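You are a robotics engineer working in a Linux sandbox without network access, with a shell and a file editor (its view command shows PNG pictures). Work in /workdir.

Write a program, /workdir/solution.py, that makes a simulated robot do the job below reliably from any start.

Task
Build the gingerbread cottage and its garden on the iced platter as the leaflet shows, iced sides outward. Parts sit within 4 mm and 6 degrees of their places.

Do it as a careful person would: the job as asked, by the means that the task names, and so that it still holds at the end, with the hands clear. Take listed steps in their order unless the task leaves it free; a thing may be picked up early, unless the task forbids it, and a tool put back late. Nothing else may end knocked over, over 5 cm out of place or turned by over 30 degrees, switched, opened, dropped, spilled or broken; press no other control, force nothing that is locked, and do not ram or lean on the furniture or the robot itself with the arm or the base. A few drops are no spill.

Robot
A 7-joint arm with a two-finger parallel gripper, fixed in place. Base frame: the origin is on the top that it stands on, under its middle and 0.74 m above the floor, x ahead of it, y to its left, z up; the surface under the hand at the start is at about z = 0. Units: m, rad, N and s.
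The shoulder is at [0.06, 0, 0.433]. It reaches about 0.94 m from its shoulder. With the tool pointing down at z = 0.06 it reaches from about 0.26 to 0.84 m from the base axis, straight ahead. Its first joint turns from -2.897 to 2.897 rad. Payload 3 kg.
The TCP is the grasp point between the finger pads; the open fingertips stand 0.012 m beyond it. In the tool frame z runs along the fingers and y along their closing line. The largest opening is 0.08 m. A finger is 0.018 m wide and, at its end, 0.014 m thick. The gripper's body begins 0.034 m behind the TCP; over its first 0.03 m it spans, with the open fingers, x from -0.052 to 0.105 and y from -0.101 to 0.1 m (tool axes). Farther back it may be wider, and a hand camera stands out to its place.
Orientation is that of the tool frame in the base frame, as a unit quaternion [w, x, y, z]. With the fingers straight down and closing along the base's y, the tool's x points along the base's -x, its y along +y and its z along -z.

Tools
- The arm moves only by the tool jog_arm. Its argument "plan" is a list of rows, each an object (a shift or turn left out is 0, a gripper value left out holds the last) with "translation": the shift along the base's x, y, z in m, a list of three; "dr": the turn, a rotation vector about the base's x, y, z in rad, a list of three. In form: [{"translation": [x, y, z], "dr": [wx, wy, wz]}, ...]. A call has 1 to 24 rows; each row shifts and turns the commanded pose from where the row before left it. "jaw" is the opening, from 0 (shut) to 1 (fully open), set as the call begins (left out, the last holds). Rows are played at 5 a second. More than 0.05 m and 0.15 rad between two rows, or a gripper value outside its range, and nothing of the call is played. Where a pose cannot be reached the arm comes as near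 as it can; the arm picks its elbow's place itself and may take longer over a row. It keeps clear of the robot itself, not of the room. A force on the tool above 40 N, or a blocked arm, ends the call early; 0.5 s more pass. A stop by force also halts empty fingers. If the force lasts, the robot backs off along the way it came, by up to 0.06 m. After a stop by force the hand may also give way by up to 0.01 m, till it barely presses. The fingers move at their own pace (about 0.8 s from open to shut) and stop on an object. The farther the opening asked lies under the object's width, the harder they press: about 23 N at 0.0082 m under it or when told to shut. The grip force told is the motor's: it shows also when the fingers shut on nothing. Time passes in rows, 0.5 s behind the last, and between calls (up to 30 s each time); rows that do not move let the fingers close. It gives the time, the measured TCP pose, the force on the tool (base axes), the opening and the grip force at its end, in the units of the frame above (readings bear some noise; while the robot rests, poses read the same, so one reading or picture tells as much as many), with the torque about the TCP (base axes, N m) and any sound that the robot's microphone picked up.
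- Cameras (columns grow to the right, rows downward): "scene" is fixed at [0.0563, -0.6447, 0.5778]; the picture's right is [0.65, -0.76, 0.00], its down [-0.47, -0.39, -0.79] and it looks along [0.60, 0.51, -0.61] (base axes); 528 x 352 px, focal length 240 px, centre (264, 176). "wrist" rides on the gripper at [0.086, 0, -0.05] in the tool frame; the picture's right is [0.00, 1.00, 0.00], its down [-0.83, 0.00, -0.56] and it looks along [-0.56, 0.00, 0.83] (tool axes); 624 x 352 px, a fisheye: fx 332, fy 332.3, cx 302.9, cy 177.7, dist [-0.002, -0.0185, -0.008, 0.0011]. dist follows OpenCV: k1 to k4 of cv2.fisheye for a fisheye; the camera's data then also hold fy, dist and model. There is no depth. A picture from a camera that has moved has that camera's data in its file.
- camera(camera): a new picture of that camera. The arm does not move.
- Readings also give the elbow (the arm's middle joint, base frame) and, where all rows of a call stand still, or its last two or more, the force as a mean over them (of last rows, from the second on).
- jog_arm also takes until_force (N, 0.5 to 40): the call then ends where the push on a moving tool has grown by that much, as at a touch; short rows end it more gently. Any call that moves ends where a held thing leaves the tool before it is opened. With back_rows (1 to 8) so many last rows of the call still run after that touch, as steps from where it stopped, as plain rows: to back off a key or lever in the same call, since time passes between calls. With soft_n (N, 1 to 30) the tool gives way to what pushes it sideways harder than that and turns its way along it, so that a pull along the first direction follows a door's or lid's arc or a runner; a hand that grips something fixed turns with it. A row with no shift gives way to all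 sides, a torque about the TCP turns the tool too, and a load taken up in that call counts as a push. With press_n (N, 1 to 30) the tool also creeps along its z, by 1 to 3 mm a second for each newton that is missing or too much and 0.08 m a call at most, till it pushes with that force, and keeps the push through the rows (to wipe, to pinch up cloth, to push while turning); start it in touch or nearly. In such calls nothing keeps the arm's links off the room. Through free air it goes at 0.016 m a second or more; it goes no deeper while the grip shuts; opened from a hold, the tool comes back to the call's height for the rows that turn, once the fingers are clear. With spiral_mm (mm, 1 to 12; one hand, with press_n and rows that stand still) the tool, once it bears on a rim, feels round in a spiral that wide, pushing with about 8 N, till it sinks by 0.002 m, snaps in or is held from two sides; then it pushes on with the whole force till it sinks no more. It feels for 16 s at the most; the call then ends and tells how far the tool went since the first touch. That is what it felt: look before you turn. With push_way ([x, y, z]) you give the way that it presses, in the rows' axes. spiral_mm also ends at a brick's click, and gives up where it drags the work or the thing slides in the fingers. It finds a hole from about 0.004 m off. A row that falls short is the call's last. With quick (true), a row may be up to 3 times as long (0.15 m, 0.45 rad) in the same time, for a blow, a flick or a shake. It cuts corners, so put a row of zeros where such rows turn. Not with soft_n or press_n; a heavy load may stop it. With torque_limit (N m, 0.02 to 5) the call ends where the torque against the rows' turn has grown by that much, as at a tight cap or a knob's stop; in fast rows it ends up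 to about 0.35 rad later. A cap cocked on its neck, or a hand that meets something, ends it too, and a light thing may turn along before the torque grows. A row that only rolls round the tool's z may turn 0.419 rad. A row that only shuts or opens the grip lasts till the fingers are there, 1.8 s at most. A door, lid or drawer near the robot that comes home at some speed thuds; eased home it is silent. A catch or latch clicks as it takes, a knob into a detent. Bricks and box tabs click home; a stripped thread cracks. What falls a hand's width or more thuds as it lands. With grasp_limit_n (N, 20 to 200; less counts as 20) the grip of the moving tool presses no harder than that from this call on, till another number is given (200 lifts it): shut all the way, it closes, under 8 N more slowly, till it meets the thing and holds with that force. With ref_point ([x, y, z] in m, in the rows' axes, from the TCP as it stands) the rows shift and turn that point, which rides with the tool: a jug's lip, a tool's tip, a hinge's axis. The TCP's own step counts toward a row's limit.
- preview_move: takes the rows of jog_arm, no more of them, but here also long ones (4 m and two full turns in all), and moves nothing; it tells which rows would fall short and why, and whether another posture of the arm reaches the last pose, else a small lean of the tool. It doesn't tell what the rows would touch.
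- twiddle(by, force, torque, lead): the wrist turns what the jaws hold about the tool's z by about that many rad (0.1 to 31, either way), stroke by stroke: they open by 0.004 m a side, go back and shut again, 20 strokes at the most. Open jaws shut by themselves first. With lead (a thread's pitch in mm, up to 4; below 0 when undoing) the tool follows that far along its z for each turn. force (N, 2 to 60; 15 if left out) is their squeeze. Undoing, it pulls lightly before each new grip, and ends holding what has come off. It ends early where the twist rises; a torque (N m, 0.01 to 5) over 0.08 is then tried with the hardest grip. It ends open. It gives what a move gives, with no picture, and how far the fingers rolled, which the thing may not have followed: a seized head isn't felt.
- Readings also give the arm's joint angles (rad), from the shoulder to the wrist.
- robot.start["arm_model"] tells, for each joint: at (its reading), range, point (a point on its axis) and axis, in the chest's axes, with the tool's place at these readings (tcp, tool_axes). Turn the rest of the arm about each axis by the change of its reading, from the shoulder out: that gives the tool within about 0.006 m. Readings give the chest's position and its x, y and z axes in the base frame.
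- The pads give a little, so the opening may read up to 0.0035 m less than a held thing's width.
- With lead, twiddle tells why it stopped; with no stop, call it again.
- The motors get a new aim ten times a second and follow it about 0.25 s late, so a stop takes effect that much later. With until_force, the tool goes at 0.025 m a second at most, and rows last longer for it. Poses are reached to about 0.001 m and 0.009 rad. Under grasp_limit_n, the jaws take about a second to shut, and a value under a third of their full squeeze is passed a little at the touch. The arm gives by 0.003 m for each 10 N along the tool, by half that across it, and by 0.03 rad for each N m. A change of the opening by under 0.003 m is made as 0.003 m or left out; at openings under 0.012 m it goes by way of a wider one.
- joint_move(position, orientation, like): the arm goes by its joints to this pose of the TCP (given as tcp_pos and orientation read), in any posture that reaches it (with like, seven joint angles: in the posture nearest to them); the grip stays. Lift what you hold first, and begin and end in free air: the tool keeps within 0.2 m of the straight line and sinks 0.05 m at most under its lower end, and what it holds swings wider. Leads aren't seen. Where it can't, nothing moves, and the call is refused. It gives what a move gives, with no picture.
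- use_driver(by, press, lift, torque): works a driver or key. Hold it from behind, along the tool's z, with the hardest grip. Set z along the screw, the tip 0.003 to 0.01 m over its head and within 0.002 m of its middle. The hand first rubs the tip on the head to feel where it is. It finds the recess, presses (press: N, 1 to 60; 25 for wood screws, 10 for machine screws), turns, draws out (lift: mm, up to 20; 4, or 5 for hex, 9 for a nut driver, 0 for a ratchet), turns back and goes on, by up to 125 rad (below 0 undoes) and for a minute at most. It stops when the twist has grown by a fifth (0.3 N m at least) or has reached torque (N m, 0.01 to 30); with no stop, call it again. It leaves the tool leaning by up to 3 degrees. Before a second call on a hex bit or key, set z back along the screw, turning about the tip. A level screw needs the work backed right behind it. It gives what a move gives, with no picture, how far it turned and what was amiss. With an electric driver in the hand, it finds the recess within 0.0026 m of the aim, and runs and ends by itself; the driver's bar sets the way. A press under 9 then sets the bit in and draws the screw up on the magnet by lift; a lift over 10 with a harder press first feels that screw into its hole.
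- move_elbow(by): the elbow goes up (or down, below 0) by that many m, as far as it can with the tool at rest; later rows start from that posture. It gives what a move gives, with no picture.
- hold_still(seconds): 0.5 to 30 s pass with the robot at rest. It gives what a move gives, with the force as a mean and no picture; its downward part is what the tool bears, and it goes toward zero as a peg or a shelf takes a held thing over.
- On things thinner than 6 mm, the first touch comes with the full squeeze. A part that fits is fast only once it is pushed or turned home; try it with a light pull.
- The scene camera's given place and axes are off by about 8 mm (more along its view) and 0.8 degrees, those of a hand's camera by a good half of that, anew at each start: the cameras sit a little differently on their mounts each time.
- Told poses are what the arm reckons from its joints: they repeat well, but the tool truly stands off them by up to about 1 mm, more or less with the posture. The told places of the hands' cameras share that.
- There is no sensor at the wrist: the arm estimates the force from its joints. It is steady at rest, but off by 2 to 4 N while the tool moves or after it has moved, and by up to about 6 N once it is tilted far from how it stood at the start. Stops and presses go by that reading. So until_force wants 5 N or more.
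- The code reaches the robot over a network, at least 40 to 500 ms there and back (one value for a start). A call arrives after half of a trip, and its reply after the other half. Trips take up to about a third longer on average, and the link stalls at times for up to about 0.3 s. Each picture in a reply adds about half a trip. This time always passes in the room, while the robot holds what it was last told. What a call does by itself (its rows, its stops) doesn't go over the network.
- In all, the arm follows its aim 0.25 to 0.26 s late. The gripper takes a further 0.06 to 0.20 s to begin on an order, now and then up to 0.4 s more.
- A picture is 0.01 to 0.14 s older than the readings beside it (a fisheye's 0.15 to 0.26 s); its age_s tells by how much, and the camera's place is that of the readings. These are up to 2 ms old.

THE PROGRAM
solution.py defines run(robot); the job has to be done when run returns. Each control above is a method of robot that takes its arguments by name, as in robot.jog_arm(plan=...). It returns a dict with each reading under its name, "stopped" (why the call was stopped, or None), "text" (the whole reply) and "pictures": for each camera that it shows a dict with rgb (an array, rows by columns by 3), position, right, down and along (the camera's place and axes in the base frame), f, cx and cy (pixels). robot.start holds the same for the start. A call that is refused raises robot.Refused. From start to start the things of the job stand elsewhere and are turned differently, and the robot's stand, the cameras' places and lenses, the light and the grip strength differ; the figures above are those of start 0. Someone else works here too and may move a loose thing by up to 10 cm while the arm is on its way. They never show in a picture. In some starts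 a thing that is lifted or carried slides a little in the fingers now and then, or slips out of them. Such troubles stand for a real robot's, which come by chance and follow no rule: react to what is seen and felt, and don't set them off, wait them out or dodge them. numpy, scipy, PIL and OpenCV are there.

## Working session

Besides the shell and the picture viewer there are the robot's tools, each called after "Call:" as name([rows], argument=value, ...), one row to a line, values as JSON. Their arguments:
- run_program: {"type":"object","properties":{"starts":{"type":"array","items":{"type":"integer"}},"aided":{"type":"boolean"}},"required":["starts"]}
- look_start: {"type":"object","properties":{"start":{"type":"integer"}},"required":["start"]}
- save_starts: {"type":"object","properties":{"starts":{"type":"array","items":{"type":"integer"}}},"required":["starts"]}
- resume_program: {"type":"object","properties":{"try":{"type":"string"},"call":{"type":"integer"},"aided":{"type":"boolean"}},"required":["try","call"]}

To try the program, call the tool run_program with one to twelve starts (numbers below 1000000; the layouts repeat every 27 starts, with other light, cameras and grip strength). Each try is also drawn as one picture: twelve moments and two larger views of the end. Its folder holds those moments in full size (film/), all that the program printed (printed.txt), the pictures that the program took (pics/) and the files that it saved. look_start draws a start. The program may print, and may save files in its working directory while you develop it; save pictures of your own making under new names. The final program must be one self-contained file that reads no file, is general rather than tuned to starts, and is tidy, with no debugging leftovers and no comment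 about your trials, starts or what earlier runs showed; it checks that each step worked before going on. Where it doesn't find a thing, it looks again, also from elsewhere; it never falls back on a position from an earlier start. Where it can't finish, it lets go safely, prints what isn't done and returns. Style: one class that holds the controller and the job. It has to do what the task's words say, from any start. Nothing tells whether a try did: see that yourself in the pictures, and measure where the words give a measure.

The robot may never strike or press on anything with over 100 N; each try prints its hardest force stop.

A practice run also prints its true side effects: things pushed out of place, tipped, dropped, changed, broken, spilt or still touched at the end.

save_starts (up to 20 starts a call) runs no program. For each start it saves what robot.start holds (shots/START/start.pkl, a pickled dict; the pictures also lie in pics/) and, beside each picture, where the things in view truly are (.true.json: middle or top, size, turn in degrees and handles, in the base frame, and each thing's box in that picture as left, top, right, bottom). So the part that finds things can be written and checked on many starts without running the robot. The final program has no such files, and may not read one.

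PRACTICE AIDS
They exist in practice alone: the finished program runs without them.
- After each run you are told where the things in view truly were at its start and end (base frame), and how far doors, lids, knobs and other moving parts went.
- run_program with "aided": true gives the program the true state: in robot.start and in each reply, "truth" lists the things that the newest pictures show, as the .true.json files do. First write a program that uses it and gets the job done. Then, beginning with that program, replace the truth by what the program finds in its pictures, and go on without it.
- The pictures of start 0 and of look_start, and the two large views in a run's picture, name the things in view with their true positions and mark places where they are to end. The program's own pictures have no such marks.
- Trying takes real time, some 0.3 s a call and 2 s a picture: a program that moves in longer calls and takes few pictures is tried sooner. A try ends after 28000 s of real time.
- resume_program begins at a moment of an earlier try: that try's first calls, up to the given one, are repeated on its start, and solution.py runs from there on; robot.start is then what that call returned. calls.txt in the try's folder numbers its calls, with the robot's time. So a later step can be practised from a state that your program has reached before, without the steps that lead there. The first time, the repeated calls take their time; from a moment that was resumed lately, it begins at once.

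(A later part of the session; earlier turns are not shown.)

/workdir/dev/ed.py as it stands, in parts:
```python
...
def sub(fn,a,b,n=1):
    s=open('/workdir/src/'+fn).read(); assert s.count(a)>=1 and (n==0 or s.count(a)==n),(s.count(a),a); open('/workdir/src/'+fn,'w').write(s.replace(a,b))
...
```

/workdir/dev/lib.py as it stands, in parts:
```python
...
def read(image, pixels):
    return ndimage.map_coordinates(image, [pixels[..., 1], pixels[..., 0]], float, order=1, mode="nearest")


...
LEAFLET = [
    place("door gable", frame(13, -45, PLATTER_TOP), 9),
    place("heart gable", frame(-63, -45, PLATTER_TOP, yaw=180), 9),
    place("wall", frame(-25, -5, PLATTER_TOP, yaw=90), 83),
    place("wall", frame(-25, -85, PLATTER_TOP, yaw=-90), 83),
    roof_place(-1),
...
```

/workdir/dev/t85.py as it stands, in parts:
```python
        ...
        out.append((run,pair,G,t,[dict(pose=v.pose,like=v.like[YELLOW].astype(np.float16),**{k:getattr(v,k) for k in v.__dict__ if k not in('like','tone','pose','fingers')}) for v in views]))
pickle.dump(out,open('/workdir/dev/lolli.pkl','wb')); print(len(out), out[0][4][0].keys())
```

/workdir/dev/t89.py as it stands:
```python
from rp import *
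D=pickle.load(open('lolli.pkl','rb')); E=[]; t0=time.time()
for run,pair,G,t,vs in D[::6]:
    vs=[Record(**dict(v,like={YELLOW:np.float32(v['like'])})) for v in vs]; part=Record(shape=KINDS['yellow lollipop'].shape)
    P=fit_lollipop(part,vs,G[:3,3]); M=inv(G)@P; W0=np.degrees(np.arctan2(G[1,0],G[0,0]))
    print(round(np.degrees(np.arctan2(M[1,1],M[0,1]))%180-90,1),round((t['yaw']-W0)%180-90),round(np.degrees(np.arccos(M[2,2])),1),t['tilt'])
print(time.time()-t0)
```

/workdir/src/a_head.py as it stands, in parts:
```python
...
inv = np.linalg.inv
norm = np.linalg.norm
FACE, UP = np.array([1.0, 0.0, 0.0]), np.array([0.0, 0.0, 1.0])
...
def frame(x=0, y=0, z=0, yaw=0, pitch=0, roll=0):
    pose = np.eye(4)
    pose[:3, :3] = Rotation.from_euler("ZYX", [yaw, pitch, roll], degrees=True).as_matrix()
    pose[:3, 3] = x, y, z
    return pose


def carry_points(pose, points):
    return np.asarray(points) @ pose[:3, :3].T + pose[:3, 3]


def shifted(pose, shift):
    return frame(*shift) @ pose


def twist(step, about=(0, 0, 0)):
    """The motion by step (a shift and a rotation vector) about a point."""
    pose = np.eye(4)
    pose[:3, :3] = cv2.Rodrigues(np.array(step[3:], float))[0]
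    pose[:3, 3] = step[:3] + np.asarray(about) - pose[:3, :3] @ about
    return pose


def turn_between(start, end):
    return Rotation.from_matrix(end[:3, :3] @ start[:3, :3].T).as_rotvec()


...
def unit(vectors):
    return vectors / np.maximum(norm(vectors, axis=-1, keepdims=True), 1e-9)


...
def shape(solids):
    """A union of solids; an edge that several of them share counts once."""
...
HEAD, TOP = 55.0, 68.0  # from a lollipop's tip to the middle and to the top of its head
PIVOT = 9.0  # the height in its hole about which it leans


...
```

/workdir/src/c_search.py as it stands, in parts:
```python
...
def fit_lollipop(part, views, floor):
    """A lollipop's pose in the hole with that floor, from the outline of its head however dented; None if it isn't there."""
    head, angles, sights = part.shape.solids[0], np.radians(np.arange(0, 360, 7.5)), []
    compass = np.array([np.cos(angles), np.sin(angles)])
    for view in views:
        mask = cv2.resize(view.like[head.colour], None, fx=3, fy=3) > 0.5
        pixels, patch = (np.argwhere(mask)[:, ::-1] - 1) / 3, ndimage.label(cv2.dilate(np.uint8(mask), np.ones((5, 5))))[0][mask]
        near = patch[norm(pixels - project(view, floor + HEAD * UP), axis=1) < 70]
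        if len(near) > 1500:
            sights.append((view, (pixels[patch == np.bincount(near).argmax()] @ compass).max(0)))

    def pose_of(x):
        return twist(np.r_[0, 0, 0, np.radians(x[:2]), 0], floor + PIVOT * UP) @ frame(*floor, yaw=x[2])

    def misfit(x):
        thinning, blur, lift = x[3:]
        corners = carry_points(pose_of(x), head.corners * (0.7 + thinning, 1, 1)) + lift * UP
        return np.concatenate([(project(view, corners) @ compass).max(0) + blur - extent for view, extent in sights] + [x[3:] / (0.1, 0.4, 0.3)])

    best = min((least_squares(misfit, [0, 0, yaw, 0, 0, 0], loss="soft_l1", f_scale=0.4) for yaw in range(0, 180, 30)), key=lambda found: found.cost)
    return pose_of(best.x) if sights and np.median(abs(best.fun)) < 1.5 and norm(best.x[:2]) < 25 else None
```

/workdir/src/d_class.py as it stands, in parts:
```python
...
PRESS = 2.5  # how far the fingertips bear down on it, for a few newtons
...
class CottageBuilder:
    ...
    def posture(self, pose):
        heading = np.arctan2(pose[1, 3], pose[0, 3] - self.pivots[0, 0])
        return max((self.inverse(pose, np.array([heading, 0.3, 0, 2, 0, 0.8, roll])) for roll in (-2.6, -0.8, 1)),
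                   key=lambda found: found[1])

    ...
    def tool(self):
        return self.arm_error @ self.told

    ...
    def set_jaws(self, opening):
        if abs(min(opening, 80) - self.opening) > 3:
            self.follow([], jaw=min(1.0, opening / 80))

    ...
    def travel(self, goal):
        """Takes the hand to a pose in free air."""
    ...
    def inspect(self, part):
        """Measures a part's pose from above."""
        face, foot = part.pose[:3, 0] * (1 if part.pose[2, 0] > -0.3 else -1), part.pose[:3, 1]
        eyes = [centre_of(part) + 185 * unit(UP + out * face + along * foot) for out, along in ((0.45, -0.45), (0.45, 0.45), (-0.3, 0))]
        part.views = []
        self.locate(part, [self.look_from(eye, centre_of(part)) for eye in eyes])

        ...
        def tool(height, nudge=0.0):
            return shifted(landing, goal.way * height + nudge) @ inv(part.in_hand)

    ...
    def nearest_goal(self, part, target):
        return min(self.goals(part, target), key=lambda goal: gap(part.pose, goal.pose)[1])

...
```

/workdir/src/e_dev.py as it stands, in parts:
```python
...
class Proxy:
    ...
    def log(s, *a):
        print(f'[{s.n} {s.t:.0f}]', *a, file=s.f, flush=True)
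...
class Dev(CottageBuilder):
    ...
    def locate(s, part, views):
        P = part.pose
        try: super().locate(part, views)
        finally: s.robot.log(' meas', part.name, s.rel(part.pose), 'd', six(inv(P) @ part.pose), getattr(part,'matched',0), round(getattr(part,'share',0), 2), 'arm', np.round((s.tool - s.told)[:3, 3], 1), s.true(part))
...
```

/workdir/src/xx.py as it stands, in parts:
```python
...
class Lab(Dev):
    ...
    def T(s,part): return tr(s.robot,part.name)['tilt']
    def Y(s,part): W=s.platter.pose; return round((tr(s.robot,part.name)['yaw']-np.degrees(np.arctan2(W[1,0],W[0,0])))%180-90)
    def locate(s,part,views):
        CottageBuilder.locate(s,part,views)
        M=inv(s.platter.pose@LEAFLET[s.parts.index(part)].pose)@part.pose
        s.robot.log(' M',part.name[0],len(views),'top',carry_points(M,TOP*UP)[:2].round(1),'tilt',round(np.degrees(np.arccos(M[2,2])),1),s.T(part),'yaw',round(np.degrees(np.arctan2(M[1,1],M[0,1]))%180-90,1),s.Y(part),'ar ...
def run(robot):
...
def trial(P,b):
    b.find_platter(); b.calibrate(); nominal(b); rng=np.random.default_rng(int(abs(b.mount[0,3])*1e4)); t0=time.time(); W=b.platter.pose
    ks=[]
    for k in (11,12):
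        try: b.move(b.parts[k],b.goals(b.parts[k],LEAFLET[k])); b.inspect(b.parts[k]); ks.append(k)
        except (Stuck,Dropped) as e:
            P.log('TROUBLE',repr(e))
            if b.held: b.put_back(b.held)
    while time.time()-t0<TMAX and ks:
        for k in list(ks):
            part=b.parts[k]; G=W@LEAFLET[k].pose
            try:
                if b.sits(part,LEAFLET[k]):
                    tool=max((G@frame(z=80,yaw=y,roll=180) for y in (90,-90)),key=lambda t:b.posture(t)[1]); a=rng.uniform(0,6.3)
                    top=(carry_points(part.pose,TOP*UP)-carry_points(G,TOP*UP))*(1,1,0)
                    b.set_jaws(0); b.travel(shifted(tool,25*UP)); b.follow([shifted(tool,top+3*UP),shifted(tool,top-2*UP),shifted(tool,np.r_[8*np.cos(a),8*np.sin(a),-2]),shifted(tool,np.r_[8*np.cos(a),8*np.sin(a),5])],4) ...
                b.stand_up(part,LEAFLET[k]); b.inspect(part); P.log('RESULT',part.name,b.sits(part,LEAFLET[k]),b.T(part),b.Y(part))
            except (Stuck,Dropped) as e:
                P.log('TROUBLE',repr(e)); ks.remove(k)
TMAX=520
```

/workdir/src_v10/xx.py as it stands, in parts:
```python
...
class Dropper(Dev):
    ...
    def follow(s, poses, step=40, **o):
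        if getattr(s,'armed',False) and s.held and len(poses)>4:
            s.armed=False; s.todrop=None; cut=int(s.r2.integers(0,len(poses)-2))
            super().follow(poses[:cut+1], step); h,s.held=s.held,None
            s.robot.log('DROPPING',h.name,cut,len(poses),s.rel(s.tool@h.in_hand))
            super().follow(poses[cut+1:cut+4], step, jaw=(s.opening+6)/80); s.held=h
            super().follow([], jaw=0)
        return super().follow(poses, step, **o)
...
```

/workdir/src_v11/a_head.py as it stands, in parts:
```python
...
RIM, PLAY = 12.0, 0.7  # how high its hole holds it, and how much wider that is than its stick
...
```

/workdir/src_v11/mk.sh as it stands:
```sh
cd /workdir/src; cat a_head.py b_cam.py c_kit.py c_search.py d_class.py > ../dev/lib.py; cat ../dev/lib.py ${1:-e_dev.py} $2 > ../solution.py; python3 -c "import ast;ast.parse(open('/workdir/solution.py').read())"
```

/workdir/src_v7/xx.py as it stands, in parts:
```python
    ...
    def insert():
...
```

Call:
run_program(starts=[311,321], aided=true)

```text
start 311: the program ran to its end; ended at 701 s after 326 calls; force stops 0; side effects: none; picture: runs/054_start311/film.png
truly, at the start (base frame, m): gingerbread door gable middle [0.515, -0.05, 0.071], turned 90.0 degrees; gingerbread heart gable middle [0.435, -0.05, 0.071], turned 90.0 degrees; gingerbread wall middle [0.52, 0.485, 0.045], turned 90.0 degrees; gingerbread wall middle [0.6, 0.485, 0.045], turned 90.0 degrees; gingerbread roof middle [0.6, -0.05, 0.053], turned 90.0 degrees; gingerbread roof middle [0.68, -0.05, 0.053], turned 90.0 degrees; striped candy stick middle [0.685, 0.235, 0.027], turned 179.0 degrees; forked gingerbread tree middle [0.435, 0.445, 0.056], turned 90.0 degrees; arched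 gingerbread tree middle [0.435, 0.55, 0.056], turned 90.0 degrees; gingerbread fence middle [0.68, 0.445, 0.031], turned 90.0 degrees; gingerbread fence middle [0.68, 0.55, 0.031], turned 90.0 degrees; yellow flower lollipop middle [0.52, 0.595, 0.046], turned 90.0 degrees; pink flower lollipop middle [0.6, 0.595, 0.046], turned 90.0 degrees; iced platter middle [0.52, 0.235, 0.025], turned 90.0 degrees; green pastry board middle [0.56, 0.235, 0.014], turned 90.0 degrees; gingerbread cottage leaflet middle [0.248, 0.228, 0.133], turned 93.0 degrees
truly, at the end (base frame, m): gingerbread door gable middle [0.515, -0.05, 0.071], turned 90.0 degrees; gingerbread heart gable middle [0.435, -0.05, 0.071], turned 90.0 degrees; gingerbread wall middle [0.52, 0.485, 0.045], turned 90.0 degrees; gingerbread wall middle [0.6, 0.485, 0.045], turned 90.0 degrees; gingerbread roof middle [0.6, -0.05, 0.053], turned 90.0 degrees; gingerbread roof middle [0.68, -0.05, 0.053], turned 90.0 degrees; striped candy stick middle [0.685, 0.235, 0.027], turned 180.0 degrees; forked gingerbread tree middle [0.435, 0.445, 0.056], turned 90.0 degrees; arched gingerbread tree middle [0.435, 0.55, 0.056], turned 90.0 degrees; gingerbread fence middle [0.68, 0.445, 0.031], turned 90.0 degrees; gingerbread fence middle [0.68, 0.55, 0.031], turned 90.0 degrees; yellow flower lollipop middle [0.573, 0.312, 0.057], turned 83.0 degrees; pink flower lollipop middle [0.553, 0.353, 0.057], turned 86.0 degrees; iced platter middle [0.52, 0.235, 0.025], turned 90.0 degrees; green pastry board middle [0.56, 0.235, 0.014], turned 90.0 degrees; gingerbread cottage leaflet middle [0.248, 0.228, 0.133], turned 93.0 degrees

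start 321: the program ran to its end; ended at 690 s after 347 calls; force stops 0; side effects: none; picture: runs/054_start321/film.png
truly, at the start (base frame, m): gingerbread door gable middle [0.515, -0.05, 0.071], turned 90.0 degrees; gingerbread heart gable middle [0.435, -0.05, 0.071], turned 90.0 degrees; gingerbread wall middle [0.52, 0.485, 0.045], turned 90.0 degrees; gingerbread wall middle [0.6, 0.485, 0.045], turned 90.0 degrees; gingerbread roof middle [0.6, -0.05, 0.053], turned 90.0 degrees; gingerbread roof middle [0.68, -0.05, 0.053], turned 90.0 degrees; striped candy stick middle [0.685, 0.235, 0.027], turned 179.0 degrees; forked gingerbread tree middle [0.435, 0.445, 0.056], turned 90.0 degrees; arched gingerbread tree middle [0.435, 0.55, 0.056], turned 90.0 degrees; gingerbread fence middle [0.68, 0.445, 0.031], turned 90.0 degrees; gingerbread fence middle [0.68, 0.55, 0.031], turned 90.0 degrees; yellow flower lollipop middle [0.52, 0.595, 0.046], turned 90.0 degrees; gingerbread cottage leaflet middle [0.25, 0.239, 0.133], turned 94.0 degrees; yellow t-shirt middle [0.042, 0.395, 0.032], its own corners (two of the hem, then the upper outer ends) [[0.103, 0.398, 0.002], [0.049, 0.392, 0.001], [0.008, 0.496, 0.001], [0.092, 0.317, 0.001]], the middle of its top edge [-0.041, 0.404, 0.003], 19% lying open; iced platter middle [0.52, 0.235, 0.025], turned 90.0 degrees; green pastry board middle [0.56, 0.235, 0.014], turned 90.0 degrees
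truly, at the end (base frame, m): gingerbread door gable middle [0.515, -0.05, 0.071], turned 90.0 degrees; gingerbread heart gable middle [0.435, -0.05, 0.071], turned 90.0 degrees; gingerbread wall middle [0.52, 0.485, 0.045], turned 90.0 degrees; gingerbread wall middle [0.6, 0.485, 0.045], turned 90.0 degrees; gingerbread roof middle [0.6, -0.05, 0.053], turned 90.0 degrees; gingerbread roof middle [0.68, -0.05, 0.053], turned 90.0 degrees; striped candy stick middle [0.685, 0.235, 0.027], turned 180.0 degrees; forked gingerbread tree middle [0.435, 0.445, 0.056], turned 90.0 degrees; arched gingerbread tree middle [0.435, 0.55, 0.056], turned 90.0 degrees; gingerbread fence middle [0.68, 0.445, 0.031], turned 90.0 degrees; gingerbread fence middle [0.68, 0.55, 0.031], turned 90.0 degrees; yellow flower lollipop middle [0.579, 0.31, 0.058], turned 93.0 degrees; pink flower lollipop middle [0.558, 0.353, 0.058], turned 92.0 degrees; iced platter middle [0.52, 0.235, 0.025], turned 90.0 degrees; green pastry board middle [0.56, 0.235, 0.014], turned 90.0 degrees; gingerbread cottage leaflet middle [0.25, 0.239, 0.133], turned 94.0 degrees
```

```bash
cd /workdir; for r in runs/054_*; do echo $r; cut -c1-150 $r/log.txt; done
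```

```text
runs/054_start311
[21 40] cal 5 [-7.6  2.1  0.8 -0.1 -0.5 -0. ] [519.2 234.4  -0.1  -0.   -0.   -0. ] [83. 90. 75.] [-0.1 -0.8 -0.3]
[21 40] plan yellow lollipop grip [ 0.  0. 57.] [ 0.  0. -1.] [1. 0. 0.] goal [60. 75. 24. -0.  0.  0.] 0.3
[29 54]  M y 2 top [-60.  285.3] tilt 0.0 0 yaw -0.6 0 arm [-0.1 -0.2 -0. ]
[36 68]  GRIPF 21.9 5.5 true [  1. 361.  69.] y89.0 t1
[43 90]  release [59.5 74.9 24.5 -0.1 -0.2  0.4] arm [-0.1 -0.1  0.2] 374 0.8 true [60. 76. 59.] y90.0 t1
[60 122]  M y 3 top [-0.2 -3.1] tilt 3.1 2 yaw -1.0 0 arm [ 0.2 -0.5 -0.1]
[60 122] plan pink lollipop grip [ 0.  0. 57.] [ 0.    0.26 -0.97] [1. 0. 0.] goal [ 40. 118.  24.  -0.   0.   0.] 0.3
[66 135]  M p 2 top [ 40.  242.3] tilt 0.0 0 yaw 0.1 0 arm [-0.1  0.2  0.1]
[74 152]  GRIPF 21.9 5.7 true [ 81. 361.  68.] y90.0 t0
[79 165]  release [ 40.9 117.8  24.1   0.   -0.    0.2] arm [ 0.   0.1 -0.2] 184 0.78 true [ 41. 119.  58.] y90.0 t0
[96 195]  M p 3 top [14.3  5.2] tilt 15.0 14 yaw 0.1 1 arm [ 0.2 -0.4  0. ]
[99 205] TOPPLE yellow lollipop
[101 206]  M y 1 top [-14.8   4.4] tilt 15.2 15 yaw -0.8 -2 arm [-0. -0. -0.]
[105 216]  M y 1 top [-17.1   0.4] tilt 16.9 16 yaw -3.9 -5 arm [ 0.2 -0.4 -0. ]
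[109 225]  M y 1 top [-17.1   0.2] tilt 16.9 16 yaw -3.5 -5 arm [ 0.2 -0.1 -0.1]
[113 235]  M y 1 top [-17.1  -0.1] tilt 16.9 16 yaw -2.2 -4 arm [ 0.2 -0.1 -0. ]
[117 244]  M y 1 top [-16.7   0.8] tilt 16.4 16 yaw -2.3 -4 arm [ 0.5  0.1 -0.1]
[121 254]  M y 1 top [-17.2  -0. ] tilt 16.9 16 yaw -1.5 -3 arm [ 0.1 -0.1  0. ]
[125 264]  M y 1 top [-15.5   3.5] tilt 15.6 16 yaw -4.2 -5 arm [ 0.2 -0.2 -0. ]
[129 273]  M y 1 top [-17.1   0.6] tilt 16.9 16 yaw -4.2 -5 arm [ 0.2 -0.1 -0.1]
[141 298]  M y 3 top [ 1.7 -0.4] tilt 1.7 0 yaw -3.5 -3 arm [ 0.2 -0.2 -0. ]
[141 298] RESULT yellow lollipop True 0 -3
[143 301]  M p 1 top [14.8  6.5] tilt 15.9 14 yaw 1.2 1 arm [ 0.4 -0.1  0.3]
[147 311]  M p 1 top [15.8 -2.4] tilt 15.8 15 yaw 1.8 1 arm [ 0.3 -0.2  0.2]
[151 320]  M p 1 top [16.8  1.2] tilt 16.5 15 yaw -0.0 0 arm [ 0.4 -0.3  0.2]
[155 330]  M p 1 top [-16.    0.1] tilt 15.7 15 yaw -0.5 -1 arm [ 0.3 -0.2 -0.2]
[159 339]  M p 1 top [-16.  -0.] tilt 15.8 16 yaw -0.9 -1 arm [ 0.3 -0.2  0.1]
[163 348]  M p 1 top [-16.1   0.4] tilt 15.8 16 yaw -3.8 -5 arm [ 0.4 -0.3  0.2]
[167 358]  M p 1 top [ 3.6 -1.3] tilt 3.8 2 yaw -2.5 -4 arm [ 0.1 -0.1  0.2]
[177 375]  M p 3 top [ 3.4 -2.1] tilt 3.9 2 yaw -3.4 -4 arm [ 0.3 -0.4  0.2]
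[177 375] RESULT pink lollipop False 2 -4
[179 382] TOPPLE yellow lollipop
[181 384]  M y 1 top [16.5 -4.1] tilt 16.8 16 yaw -3.5 -4 arm [0.  0.1 0. ]
[185 393]  M y 1 top [17.8 -0.4] tilt 17.5 16 yaw -2.2 -3 arm [0.1 0.  0.1]
[189 402]  M y 1 top [17.5 -1.4] tilt 17.3 16 yaw -2.0 -3 arm [0.3 0.  0.1]
[193 412]  M y 1 top [16.3  3.2] tilt 16.4 15 yaw 0.0 -1 arm [0.2 0.2 0.1]
[197 421]  M y 1 top [17.4 -1.6] tilt 17.3 16 yaw -1.4 -1 arm [ 0.2  0.2 -0. ]
[201 431]  M y 1 top [-7.1  8.5] tilt 10.8 11 yaw -5.0 -3 arm [ 0.3 -0.4  0.1]
[205 440]  M y 1 top [-16.3   1.5] tilt 16.1 16 yaw -2.3 -3 arm [ 0.4 -0.1  0.1]
[209 450]  M y 1 top [-17.2   0.1] tilt 16.9 16 yaw -1.7 -3 arm [ 0.4 -0.   0.1]
[221 474]  M y 3 top [-16.8  -0.1] tilt 16.5 16 yaw -5.0 -3 arm [ 0.3 -0.4 -0.1]
[221 474] RESULT yellow lollipop False 16 -3
[223 477]  M p 1 top [ 3.5 -1.7] tilt 3.8 3 yaw -2.1 -4 arm [ 0.4 -0.2  0.1]
[235 498]  M p 3 top [ 3.7 -2.4] tilt 4.3 3 yaw -3.6 -4 arm [ 0.2 -0.1  0. ]
[235 498] RESULT pink lollipop False 3 -4
[239 505]  M y 1 top [-17.1  -0.4] tilt 16.8 16 yaw -1.4 -3 arm [ 0.2  0.1 -0.1]
[243 514]  M y 1 top [-17.1  -0.1] tilt 16.9 16 yaw -1.2 -3 arm [ 0.2 -0.   0.2]
[247 524]  M y 1 top [-17.2   0. ] tilt 16.9 16 yaw -1.8 -3 arm [ 0.4 -0.   0. ]
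[251 533]  M y 1 top [-17.2  -0.1] tilt 16.9 16 yaw -1.5 -4 arm [0.1 0.  0. ]
[255 543]  M y 1 top [17.8 -0.4] tilt 17.6 16 yaw -2.3 -3 arm [ 0.1  0.2 -0.1]
[259 552]  M y 1 top [17.3 -1.7] tilt 17.2 16 yaw -3.4 -4 arm [ 0.1 -0.2 -0.1]
[263 562]  M y 1 top [17.8 -0.6] tilt 17.6 16 yaw -3.4 -3 arm [0.3 0.1 0.2]
[267 571]  M y 1 top [17.  -2.3] tilt 16.9 16 yaw -1.5 -1 arm [ 0.1 -0.   0. ]
[281 599]  M y 3 top [-15.4   4.6] tilt 15.9 16 yaw -6.2 -6 arm [0.1 0.1 0.2]
[281 599] RESULT yellow lollipop False 16 -6
[285 607]  M p 1 top [ 3.3 -2. ] tilt 3.8 3 yaw -3.1 -4 arm [ 0.1 -0.2  0. ]
[289 616]  M p 1 top [17.   1.1] tilt 16.7 15 yaw -4.5 -5 arm [ 0.1 -0.2  0.2]
[293 626]  M p 1 top [15.9 -2.4] tilt 15.9 15 yaw -1.5 -3 arm [ 0.3 -0.3  0.1]
[297 636]  M p 1 top [16.9 -0.1] tilt 16.6 16 yaw -3.2 -4 arm [ 0.2 -0.2  0.1]
[301 645]  M p 1 top [16.4 -1.4] tilt 16.1 15 yaw -2.9 -4 arm [ 0. -0. -0.]
[305 654]  M p 1 top [-16.1   0. ] tilt 15.8 15 yaw -3.7 -4 arm [ 0.3 -0.3  0.1]
[309 664]  M p 1 top [-15.8   1.7] tilt 15.7 15 yaw -3.9 -3 arm [ 0.2 -0.2 -0. ]
[313 673]  M p 1 top [-16.1   0.2] tilt 15.8 16 yaw -2.3 -3 arm [ 0.2 -0.1  0.2]
[325 697]  M p 3 top [-16.1  -0.1] tilt 15.8 15 yaw -3.8 -4 arm [ 0.1 -0.3 -0.4]
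[325 697] RESULT pink lollipop False 15 -4
[326 701] end
runs/054_start321
[22 38] cal 5 [-4.7  0.3 13.1 -0.5  0.2  0.1] [520.  235.5   0.1  -0.   -0.   -0.4] [118. 119.  89.] [-0.   0.7 -0.2]
[22 38] plan yellow lollipop grip [ 0.  0. 57.] [ 0.  0. -1.] [1. 0. 0.] goal [60. 75. 24. -0. -0.  0.] 0.2
[30 51]  M y 2 top [-61.  284.4] tilt 0.0 0 yaw -0.0 0 arm [ 0.4  0.3 -0. ]
[37 64]  GRIPF 19.0 5.6 true [ -1. 359.  67.] y89.0 t0
[44 85]  release [60.4 75.6 24.4 -0.  -0.1  0.2] arm [0.2 0.4 0.5] 404 0.87 true [61. 76. 58.] y90.0 t0
[61 115]  M y 3 top [2.4 4. ] tilt 4.5 4 yaw -0.8 0 arm [ 0.6 -0.8  0. ]
[61 115] plan pink lollipop grip [ 0.  0. 57.] [ 0.    0.42 -0.91] [1. 0. 0.] goal [ 40. 118.  24.  -0.  -0.   0.] 0.4
[67 126]  M p 2 top [ 38.2 242.7] tilt 0.0 0 yaw 0.2 0 arm [ 0.1 -0.3  0.1]
[75 142]  GRIPF 19.7 5.3 true [ 78. 359.  67.] y90.0 t0
[80 154]  release [ 39.8 118.2  24.    0.2   0.    0.2] arm [ 0.6 -0.1 -0.1] 144 0.91 true [ 39. 117.  58.] y90.0 t0
[97 181]  M p 3 top [15.7 -5.3] tilt 16.3 16 yaw -2.5 -3 arm [ 0.6 -0.6 -0.4]
[100 187]  M y 1 top [2.6 4.4] tilt 5.0 4 yaw -0.6 0 arm [ 0.9 -0.7  0. ]
[104 196]  M y 1 top [-16.    1.4] tilt 15.8 15 yaw 1.7 1 arm [ 0.8 -0.5 -0. ]
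[108 205]  M y 1 top [-16.6  -0.9] tilt 16.4 16 yaw 0.7 0 arm [ 0.8 -0.4 -0.1]
[112 214]  M y 1 top [-16.8  -0.7] tilt 16.6 16 yaw 1.4 1 arm [ 0.9 -0.3  0.1]
[116 222]  M y 1 top [-15.7  -3.6] tilt 15.8 15 yaw 2.3 2 arm [ 1.  -0.6  0. ]
[120 231]  M y 1 top [-16.3  -2.3] tilt 16.2 16 yaw 2.5 2 arm [ 0.9 -0.5 -0.1]
[124 240]  M y 1 top [16.4  2. ] tilt 16.3 16 yaw 5.3 5 arm [ 1.1 -0.5 -0.1]
[128 249]  M y 1 top [16.7  0.7] tilt 16.5 16 yaw 3.4 4 arm [ 0.9 -0.2  0.1]
[142 275]  M y 3 top [15.  -2.6] tilt 15.0 15 yaw 3.7 4 arm [ 0.7 -0.7 -0.2]
[142 275] RESULT yellow lollipop False 15 4
[144 279]  M p 1 top [16.6 -4.6] tilt 16.9 16 yaw -2.6 -4 arm [ 1.1 -0.5  0.1]
[148 287]  M p 1 top [17.9 -0.5] tilt 17.6 17 yaw -2.2 -3 arm [ 1.3 -0.6 -0.1]
[152 296]  M p 1 top [17.9 -0.6] tilt 17.6 17 yaw -2.0 -2 arm [ 1.4 -0.3  0.2]
[156 305]  M p 1 top [17.9 -0.2] tilt 17.7 17 yaw -2.4 -2 arm [ 1.2 -0.6  0.1]
[160 314]  M p 1 top [17.8 -0.3] tilt 17.5 17 yaw -1.3 -1 arm [ 1.4 -0.6 -0. ]
[164 323]  M p 1 top [-17.6  -0.6] tilt 17.3 17 yaw -1.5 -2 arm [ 1.4 -0.5 -0.1]
[168 332]  M p 1 top [-17.8   0.2] tilt 17.6 17 yaw -0.6 -1 arm [ 1.3 -0.5  0.1]
[172 341]  M p 1 top [17.5  1.9] tilt 17.3 16 yaw 0.0 0 arm [ 1.3 -0.4  0.1]
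[186 367]  M p 3 top [-17.7   0.1] tilt 17.5 17 yaw -1.2 -1 arm [ 0.5 -0.2 -0.2]
[186 367] RESULT pink lollipop False 17 -1
[190 375]  M y 1 top [15.8 -2.7] tilt 15.7 15 yaw 3.2 4 arm [ 0.9 -0.5 -0.1]
[194 384]  M y 1 top [16.4  1.3] tilt 16.2 16 yaw 3.1 3 arm [ 0.9 -0.6  0. ]
[198 392]  M y 1 top [17. -0.] tilt 16.7 16 yaw 1.9 2 arm [ 1.  -0.3 -0. ]
[202 401]  M y 1 top [16.9 -0.1] tilt 16.7 16 yaw 2.6 3 arm [1.  0.  0.2]
[206 410]  M y 1 top [16.3  1.9] tilt 16.1 16 yaw 3.2 3 arm [ 1.  -0.2  0. ]
[210 419]  M y 1 top [17.   0.1] tilt 16.7 16 yaw 3.5 4 arm [ 1.1 -0.6  0.1]
[214 428]  M y 1 top [16.7  0.9] tilt 16.4 16 yaw 3.3 4 arm [ 1.1 -0.7 -0.1]
[218 437]  M y 1 top [16.1  2.1] tilt 16.0 16 yaw 3.2 3 arm [ 1.1 -0.6 -0.1]
[232 462]  M y 3 top [-16.1  -1.9] tilt 16.0 16 yaw 4.9 5 arm [ 0.4 -0.6 -0.2]
[232 462] RESULT yellow lollipop False 16 5
[236 470]  M p 1 top [-18.    0.1] tilt 17.8 17 yaw -0.1 -1 arm [ 1.2 -0.3  0.1]
[240 479]  M p 1 top [17.4  1.8] tilt 17.3 16 yaw -0.2 0 arm [ 1.6 -0.4 -0. ]
[244 488]  M p 1 top [17.9  0.2] tilt 17.7 17 yaw -0.5 0 arm [ 1.5 -0.4 -0.2]
[248 497]  M p 1 top [17.2 -1.8] tilt 17.0 16 yaw 0.8 1 arm [ 1.2 -0.4  0.1]
[252 506]  M p 1 top [17.8  0.1] tilt 17.6 17 yaw -0.5 0 arm [ 1.4 -0.5  0.1]
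[256 515]  M p 1 top [17.9  0.5] tilt 17.7 17 yaw 1.6 3 arm [ 1.3 -0.5 -0. ]
[260 524]  M p 1 top [-3.7  0.4] tilt 3.6 2 yaw -0.1 2 arm [ 1.3 -0.3  0.1]
[272 542]  M p 3 top [-4.  -0.1] tilt 3.9 2 yaw 2.0 2 arm [ 1.  -0.5 -0.4]
[272 542] RESULT pink lollipop True 2 2
[274 545]  M y 1 top [-16.3  -2.6] tilt 16.3 16 yaw 4.8 5 arm [ 1.4 -0.6  0. ]
[278 554]  M y 1 top [3.6 0.1] tilt 3.5 2 yaw 7.1 4 arm [ 1.2 -0.4  0. ]
[282 562]  M y 1 top [17.   0.9] tilt 16.7 16 yaw 5.3 5 arm [ 1.1 -0.5  0.3]
[286 571]  M y 1 top [17.   0.4] tilt 16.8 16 yaw 4.1 4 arm [ 1.  -0.5  0. ]
[290 580]  M y 1 top [16.9  0.4] tilt 16.7 16 yaw 3.6 4 arm [ 1.  -0.4 -0.1]
[294 589]  M y 1 top [16.6  1.2] tilt 16.4 16 yaw 3.8 4 arm [ 1.  -0.6  0.1]
[298 598]  M y 1 top [-1.7 -0.2] tilt 1.6 0 yaw 0.8 3 arm [ 1.  -0.4 -0.2]
[310 616]  M y 3 top [-1.9 -0.2] tilt 1.9 0 yaw 2.2 3 arm [ 0.9 -0.7 -0. ]
[310 616] RESULT yellow lollipop True 0 3
[312 622] TOPPLE pink lollipop
[314 624]  M p 1 top [-16.3   4.7] tilt 16.7 16 yaw 1.0 1 arm [ 1.5 -0.5 -0.1]
[318 633]  M p 1 top [-17.6  -1.2] tilt 17.4 17 yaw 1.7 2 arm [ 1.5 -0.5  0. ]
[322 642]  M p 1 top [17.3  2.6] tilt 17.3 16 yaw 2.1 2 arm [ 1.5 -0.5  0. ]
[326 650]  M p 1 top [17.9  0.8] tilt 17.6 17 yaw 0.6 1 arm [ 1.3 -0.5  0.1]
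[330 659]  M p 1 top [17.7  1.7] tilt 17.6 17 yaw 2.7 3 arm [ 1.3 -0.5  0.1]
[334 668]  M p 1 top [-3.2  0.1] tilt 3.1 1 yaw 0.2 2 arm [ 1.2 -0.1  0.1]
[346 686]  M p 3 top [-3.5 -0.4] tilt 3.5 1 yaw 2.6 2 arm [ 0.9 -0.5 -0.4]
[346 686] RESULT pink lollipop True 1 2
[347 690] end
```

```bash
cd /workdir; for r in $(grep -l "TRIAL" runs/0[34]*/log.txt); do echo $r $(grep -c TRIAL $r) $(grep -c "OK$" $r); done; grep -h "TRIAL [0-9.]* x" runs/0[34]*/log.txt | cut -c1-140 | head -70
```

```text
runs/031_start108/log.txt 17 0
runs/031_start109/log.txt 14 0
runs/031_start112/log.txt 16 0
runs/031_start117/log.txt 15 0
runs/031_start122/log.txt 18 0
runs/031_start130/log.txt 14 0
runs/033_start108/log.txt 34 0
runs/033_start112/log.txt 4 0
runs/033_start115/log.txt 36 0
runs/033_start122/log.txt 35 0
runs/033_start130/log.txt 7 0
runs/034_start108/log.txt 15 0
runs/034_start112/log.txt 22 0
runs/034_start115/log.txt 17 0
runs/034_start117/log.txt 18 0
runs/035_start108/log.txt 18 0
runs/035_start112/log.txt 20 0
runs/035_start115/log.txt 19 0
runs/035_start130/log.txt 19 0
runs/036_start0/log.txt 25 0
runs/036_start2/log.txt 29 2
runs/036_start9/log.txt 2 0
runs/047_start308/log.txt 18 5
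runs/047_start319/log.txt 23 1
runs/048_start308/log.txt 28 1
runs/048_start319/log.txt 29 2
[87 167] TRIAL 3.6 x -0.4 [9, 10, 10, 10, 10] | from [ 7.5 -2.7] 5 to [-4.2 -6.3] 5 
[161 304] TRIAL 4.4 x -0.4 [10, 9, 10, 10, 10] | from [-7.  -3.8] 8 to [ 4.6 -6.3] -1 
[187 355] TRIAL 4.4 x 1.0 [9, 10, 10, 10, 10] | from [7.8 1.4] -2 to [-6.1  6. ] -2 
[200 381] TRIAL 4.4 x 0.7 [10, 10, 10, 10, 10] | from [-6.1  6. ] -2 to [5.7 6.1] 3 
[226 435] TRIAL 4.4 x 0.0 [9, 10, 10, 10, 10] | from [ 7.3 -3. ] 4 to [-6.1 -5.8] 4 
[239 461] TRIAL 2.0 x 0.3 [10, 10, 9, 9, 9] | from [-6.1 -5.8] 4 to [ 2.5 -7.2] -1 
[265 511] TRIAL 2.0 x -0.0 [9, 4, 9, 9, 9] | from [7.9 1.3] -3 to [-3.1  7.3] -2 
[291 564] TRIAL 3.6 x -0.4 [10, 10, 10, 10, 10] | from [-7.4 -3.5] -10 to [ 3.9 -7.4] -11 
[340 654] TRIAL 4.4 x -1.0 [10, 10, 10, 10, 10] | from [7.5 3.1] 0 to [-4.2  7. ] -4 
[366 706] TRIAL 2.0 x -0.7 [10, 4, 9, 9, 9] | from [-8.9 -0.4] -10 to [2.5 7.4] 1 
[392 759] TRIAL 4.4 x 0.4 [10, 10, 10, 10, 10] | from [ 7.  -3.4] 3 to [-6.2 -6.4] 4 
[418 811] TRIAL 2.8 x -0.3 [10, 1, 10, 10, 10] | from [-8.7  1.2] 9 to [ 7.6 -2.4] 0 
[431 837] TRIAL 3.6 x 0.1 [9, 10, 10, 10, 10] | from [ 7.6 -2.4] 0 to [-4.9 -6.3] 2 
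[87 159] TRIAL 4.4 x 1.0 [13, 0, 13, 13, 13] | from [-11.3  -1. ] 5 to [10.4  2. ] 1 
[100 184] TRIAL 3.6 x 0.9 [13, 11, 10, 10, 10] | from [10.4  2. ] 1 to [-5.  7.] -3 
[126 235] TRIAL 2.0 x -0.1 [13, 3, 2, 2, 2] | from [-11.8   1.8] -7 to [ 2.9 -0.2] 0 OK
[164 307] TRIAL 2.0 x -0.4 [12, 4, 10, 10, 10] | from [10.9  0.3] -3 to [-2.2  8. ] -2 
[190 359] TRIAL 2.0 x -0.9 [13, 3, 2, 2, 2] | from [-11.7   1.8] -8 to [2.7 0.5] 0 OK
[215 407] TRIAL 3.6 x 0.2 [12, 11, 10, 10, 10] | from [-9.5 -4.8] 1 to [ 3.3 -7.5] -3 
[241 458] TRIAL 2.8 x -0.1 [13, 10, 10, 10, 10] | from [10.2  2.6] -6 to [-2.9  8.3] -7 
[267 510] TRIAL 4.4 x 0.2 [11, 10, 11, 11, 11] | from [-10.2   1.1] -9 to [ 6.4 -6.3] -4 
[280 536] TRIAL 4.4 x 0.2 [11, 11, 10, 10, 10] | from [ 6.4 -6.3] -4 to [-3.8 -7. ] 2 
[306 588] TRIAL 2.0 x 0.5 [12, 6, 10, 10, 10] | from [-11.4  -1.3] 8 to [ 3.7 -7.2] -2 
[332 640] TRIAL 4.4 x 0.5 [13, 11, 10, 10, 10] | from [10.   3.2] -3 to [-5.   7.1] -7 
[358 691] TRIAL 2.0 x 0.2 [13, 3, 10, 10, 10] | from [-11.4   0.2] -9 to [ 3.3 -7.7] -2 
[384 743] TRIAL 3.6 x -0.3 [13, 2, 13, 13, 13] | from [10.7  1.5] -5 to [-10.6  -0.9] 1 
[397 770] TRIAL 3.6 x 0.6 [12, 11, 10, 10, 10] | from [-10.6  -0.9] 1 to [ 5.4 -6.6] -5 
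[423 822] TRIAL 2.0 x 0.1 [12, 10, 10, 10, 10] | from [9.8 3.6] -7 to [-3.   8.2] -9 
[449 874] TRIAL 4.4 x 0.3 [12, 10, 11, 11, 11] | from [-11.5   0.6] -8 to [6.7 6.1] 4 
[462 900] TRIAL 2.0 x -0.8 [11, 10, 10, 10, 10] | from [6.7 6.1] 4 to [-1.5  8.9] -1 
[74 126] TRIAL 2.8 x 0.8 [13, 3, 10, 10, 10] | from [11.3  1.9] 0 to [-4.3  7.3] -3 
```

```bash
cd /workdir; cat > /tmp/e2.py <<'E'
import sys; sys.path.insert(0,'/workdir/dev')
from ed import *
sub('a_head.py',"PIVOT = 9.0  # the height in its hole about which it leans\n","RIM, PLAY = 12.0, 1.0  # how high its hole holds it, and how much wider that is than its stick\n")
sub('c_search.py','''        return twist(np.r_[0, 0, 0, np.radians(x[:2]), 0], floor + PIVOT * UP) @ frame(*floor, yaw=x[2])
''','''        off = np.r_[x[:2], 0]
        play = unit(off) * min(norm(off), PLAY)
        return twist(np.r_[play, np.cross(UP, off - play) / (HEAD - RIM)], floor + RIM * UP) @ frame(*floor, yaw=x[2])
''')
sub('c_search.py','norm(best.x[:2]) < 25','norm(best.x[:2]) < 20')
E
python3 /tmp/e2.py; cd dev; OMP_NUM_THREADS=1 python3 t89.py | tr '\n' '|'; cd ..; python3 - <<'E'
s=open('/workdir/src/x18.py').read()
s=s[:s.index("    while time.time()-t0<TMAX")]
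s=s.replace("        s.robot.log(' M'","        if len(views)>1: s.robot.log(' M'").replace("b.inspect(b.parts[k]); ","")
s+='''    while time.time()-t0<TMAX and ks:
        for k in list(ks):
            part=b.parts[k]; G=W@LEAFLET[k].pose; tool=max((G@frame(z=80,yaw=y,roll=180) for y in (90,-90)),key=lambda t:b.posture(t)[1])
            def look():
                b.travel(shifted(tool,25*UP)); part.views=[]; b.locate(part,[b.look()])
                start=carry_points(part.pose,TOP*UP)-carry_points(G,TOP*UP); start[2]=carry_points(part.pose,part.shape.corners)[:,2].max()-G[2,3]-TOP
                return start
            try:
                b.set_jaws(0); start=look()
                for n in range(12):
                    turn=np.clip(0.8*turn_between(b.nearest_goal(part,LEAFLET[k]).pose,part.pose)[2],-.4,.4); side=unit(start*(1,1,0))
                    V=int(rng.integers(4)); B=round(rng.uniform(*((2.5,6),(1.5,5),(1.5,5),(1.5,6))[V]),1); end=-B*side
                    if norm(start)<6: V=-1; a=rng.uniform(0,6.3); end=np.r_[9*np.cos(a),9*np.sin(a),0]
                    def stroke(share,height):
                        way=end+(start-end)*(1-share)**np.array([1,1,2])
                        return twist(np.r_[way+height*UP,0,0,turn*(1-share)],tool[:3,3])@tool
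                    rows=[stroke(0,0),stroke(0,-PRESS)]
                    if V<=0: rows+=[stroke(s,-PRESS) for s in np.sin(np.linspace(.12,np.pi/2,12))]+[stroke(1,h) for h in (*np.linspace(-1.8,1.8,6),4,8)]
                    if V==1: rows+=[stroke(s,-PRESS) for s in (.2,.45,.7,.9,1)]+[stroke(1,h) for h in (0,3,8)]
                    if V==2: rows+=[stroke(s,-p) for s,p in ((.2,2.5),(.45,2.3),(.7,1.8),(.88,1.3),(.97,1),(1,.5))]+[stroke(1,h) for h in (.3,1.2,3,8)]
                    if V==3: rows+=[stroke(s,-p) for s,p in ((.2,2.5),(.45,2.5),(.65,2.2),(.78,1.7),(.85,1.2),(.9,.7),(.94,.2),(.97,-.3),(1,-1))]+[stroke(1,h) for h in (3,8)]
                    b.follow([stroke(0,12),stroke(0,3)],10); b.follow(rows,12)
                    y0=b.Y(part); new=look()
                    if V>=0: P.log('TRIAL',part.name[0],V,B,round(float(new@side),1),round(float(np.cross(side,new)[2]),1),b.T(part),'from',carry_points(inv(G),start+G[:3,3])[:2].round(1),y0,b.Y(part),'OK' if b.T(part)<6 else '')
                    start=new
            except (Stuck,Dropped) as e:
                P.log('TROUBLE',repr(e)); ks.remove(k)
TMAX=720
'''
open('/workdir/src/x19.py','w').write(s)
E
cat src/x0.py src/x19.py > src/xx.py; sh src/mk.sh e_dev.py xx.py
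```

```text
0.8 0 0.8 0|-6.1 -7 12.8 12|-10.7 -11 13.5 13|-11.8 -13 13.7 13|-10.5 -13 11.0 11|4.5 5 16.3 16|3.7 4 16.6 16|4.4 5 16.1 16|4.1 4 16.3 16|-1.0 -4 13.5 13|-2.9 -4 13.9 13|4.8 2 12.9 13|2.1 0 13.8 13|-0.8 -2 11.2 10|-1.4 -2 16.2 16|-5.9 -6 16.3 16|-5.0 -5 15.7 15|6.2 7 16.2 15|-3.8 -4 16.3 16|2.59022855758667|
```

Call:
run_program(starts=[311,302], aided=true)

```text
start 311: the program ran to its end; ended at 972 s after 474 calls; force stops 0; side effects: none; picture: runs/055_start311/film.png
truly, at the start (base frame, m): gingerbread door gable middle [0.515, -0.05, 0.071], turned 90.0 degrees; gingerbread heart gable middle [0.435, -0.05, 0.071], turned 90.0 degrees; gingerbread wall middle [0.52, 0.485, 0.045], turned 90.0 degrees; gingerbread wall middle [0.6, 0.485, 0.045], turned 90.0 degrees; gingerbread roof middle [0.6, -0.05, 0.053], turned 90.0 degrees; gingerbread roof middle [0.68, -0.05, 0.053], turned 90.0 degrees; striped candy stick middle [0.685, 0.235, 0.027], turned 179.0 degrees; forked gingerbread tree middle [0.435, 0.445, 0.056], turned 90.0 degrees; arched gingerbread tree middle [0.435, 0.55, 0.056], turned 90.0 degrees; gingerbread fence middle [0.68, 0.445, 0.031], turned 90.0 degrees; gingerbread fence middle [0.68, 0.55, 0.031], turned 90.0 degrees; yellow flower lollipop middle [0.52, 0.595, 0.046], turned 90.0 degrees; pink flower lollipop middle [0.6, 0.595, 0.046], turned 90.0 degrees; iced platter middle [0.52, 0.235, 0.025], turned 90.0 degrees; green pastry board middle [0.56, 0.235, 0.014], turned 90.0 degrees; gingerbread cottage leaflet middle [0.248, 0.228, 0.133], turned 93.0 degrees
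truly, at the end (base frame, m): gingerbread door gable middle [0.515, -0.05, 0.071], turned 90.0 degrees; gingerbread heart gable middle [0.435, -0.05, 0.071], turned 90.0 degrees; gingerbread wall middle [0.52, 0.485, 0.045], turned 90.0 degrees; gingerbread wall middle [0.6, 0.485, 0.045], turned 90.0 degrees; gingerbread roof middle [0.6, -0.05, 0.053], turned 90.0 degrees; gingerbread roof middle [0.68, -0.05, 0.053], turned 90.0 degrees; striped candy stick middle [0.685, 0.235, 0.027], turned 0.0 degrees; forked gingerbread tree middle [0.435, 0.445, 0.056], turned 90.0 degrees; arched gingerbread tree middle [0.435, 0.55, 0.056], turned 90.0 degrees; gingerbread fence middle [0.68, 0.445, 0.031], turned 90.0 degrees; gingerbread fence middle [0.68, 0.55, 0.031], turned 90.0 degrees; yellow flower lollipop middle [0.577, 0.315, 0.058], turned 78.0 degrees; pink flower lollipop middle [0.562, 0.354, 0.058], turned 95.0 degrees; iced platter middle [0.52, 0.235, 0.025], turned 90.0 degrees; green pastry board middle [0.56, 0.235, 0.014], turned 90.0 degrees; gingerbread cottage leaflet middle [0.248, 0.228, 0.133], turned 93.0 degrees

start 302: the program ran to its end; ended at 866 s after 480 calls; force stops 0; side effects: none; picture: runs/055_start302/film.png
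truly, at the start (base frame, m): gingerbread door gable middle [0.293, -0.294, 0.071], turned 45.0 degrees; gingerbread heart gable middle [0.237, -0.237, 0.071], turned 45.0 degrees; gingerbread wall middle [0.675, 0.081, 0.045], turned 45.0 degrees; gingerbread wall middle [0.732, 0.025, 0.045], turned 45.0 degrees; gingerbread roof middle [0.353, -0.354, 0.053], turned 45.0 degrees; gingerbread roof middle [0.41, -0.41, 0.053], turned 45.0 degrees; striped candy stick middle [0.615, -0.212, 0.027], turned 134.0 degrees; forked gingerbread tree middle [0.587, 0.113, 0.056], turned 45.0 degrees; arched gingerbread tree middle [0.661, 0.187, 0.056], turned 45.0 degrees; gingerbread fence middle [0.76, -0.06, 0.031], turned 45.0 degrees; gingerbread fence middle [0.834, 0.014, 0.031], turned 45.0 degrees; yellow flower lollipop middle [0.753, 0.159, 0.046], turned 45.0 degrees; iced platter middle [0.498, -0.096, 0.025], turned 45.0 degrees; green pastry board middle [0.527, -0.124, 0.014], turned 45.0 degrees; gingerbread cottage leaflet middle [0.349, 0.106, 0.133], turned 47.0 degrees
truly, at the end (base frame, m): gingerbread door gable middle [0.293, -0.294, 0.071], turned 45.0 degrees; gingerbread heart gable middle [0.237, -0.237, 0.071], turned 45.0 degrees; gingerbread wall middle [0.675, 0.081, 0.045], turned 45.0 degrees; gingerbread wall middle [0.732, 0.025, 0.045], turned 45.0 degrees; gingerbread roof middle [0.353, -0.354, 0.053], turned 45.0 degrees; gingerbread roof middle [0.41, -0.41, 0.053], turned 45.0 degrees; striped candy stick middle [0.615, -0.212, 0.027], turned 135.0 degrees; forked gingerbread tree middle [0.587, 0.113, 0.056], turned 45.0 degrees; arched gingerbread tree middle [0.661, 0.187, 0.056], turned 45.0 degrees; gingerbread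 fence middle [0.76, -0.06, 0.031], turned 45.0 degrees; gingerbread fence middle [0.834, 0.014, 0.031], turned 45.0 degrees; yellow flower lollipop middle [0.589, -0.08, 0.057], turned 42.0 degrees; pink flower lollipop middle [0.607, -0.035, 0.057], turned 42.0 degrees; iced platter middle [0.499, -0.096, 0.025], turned 45.0 degrees; green pastry board middle [0.527, -0.124, 0.014], turned 45.0 degrees; gingerbread cottage leaflet middle [0.349, 0.106, 0.133], turned 47.0 degrees
```

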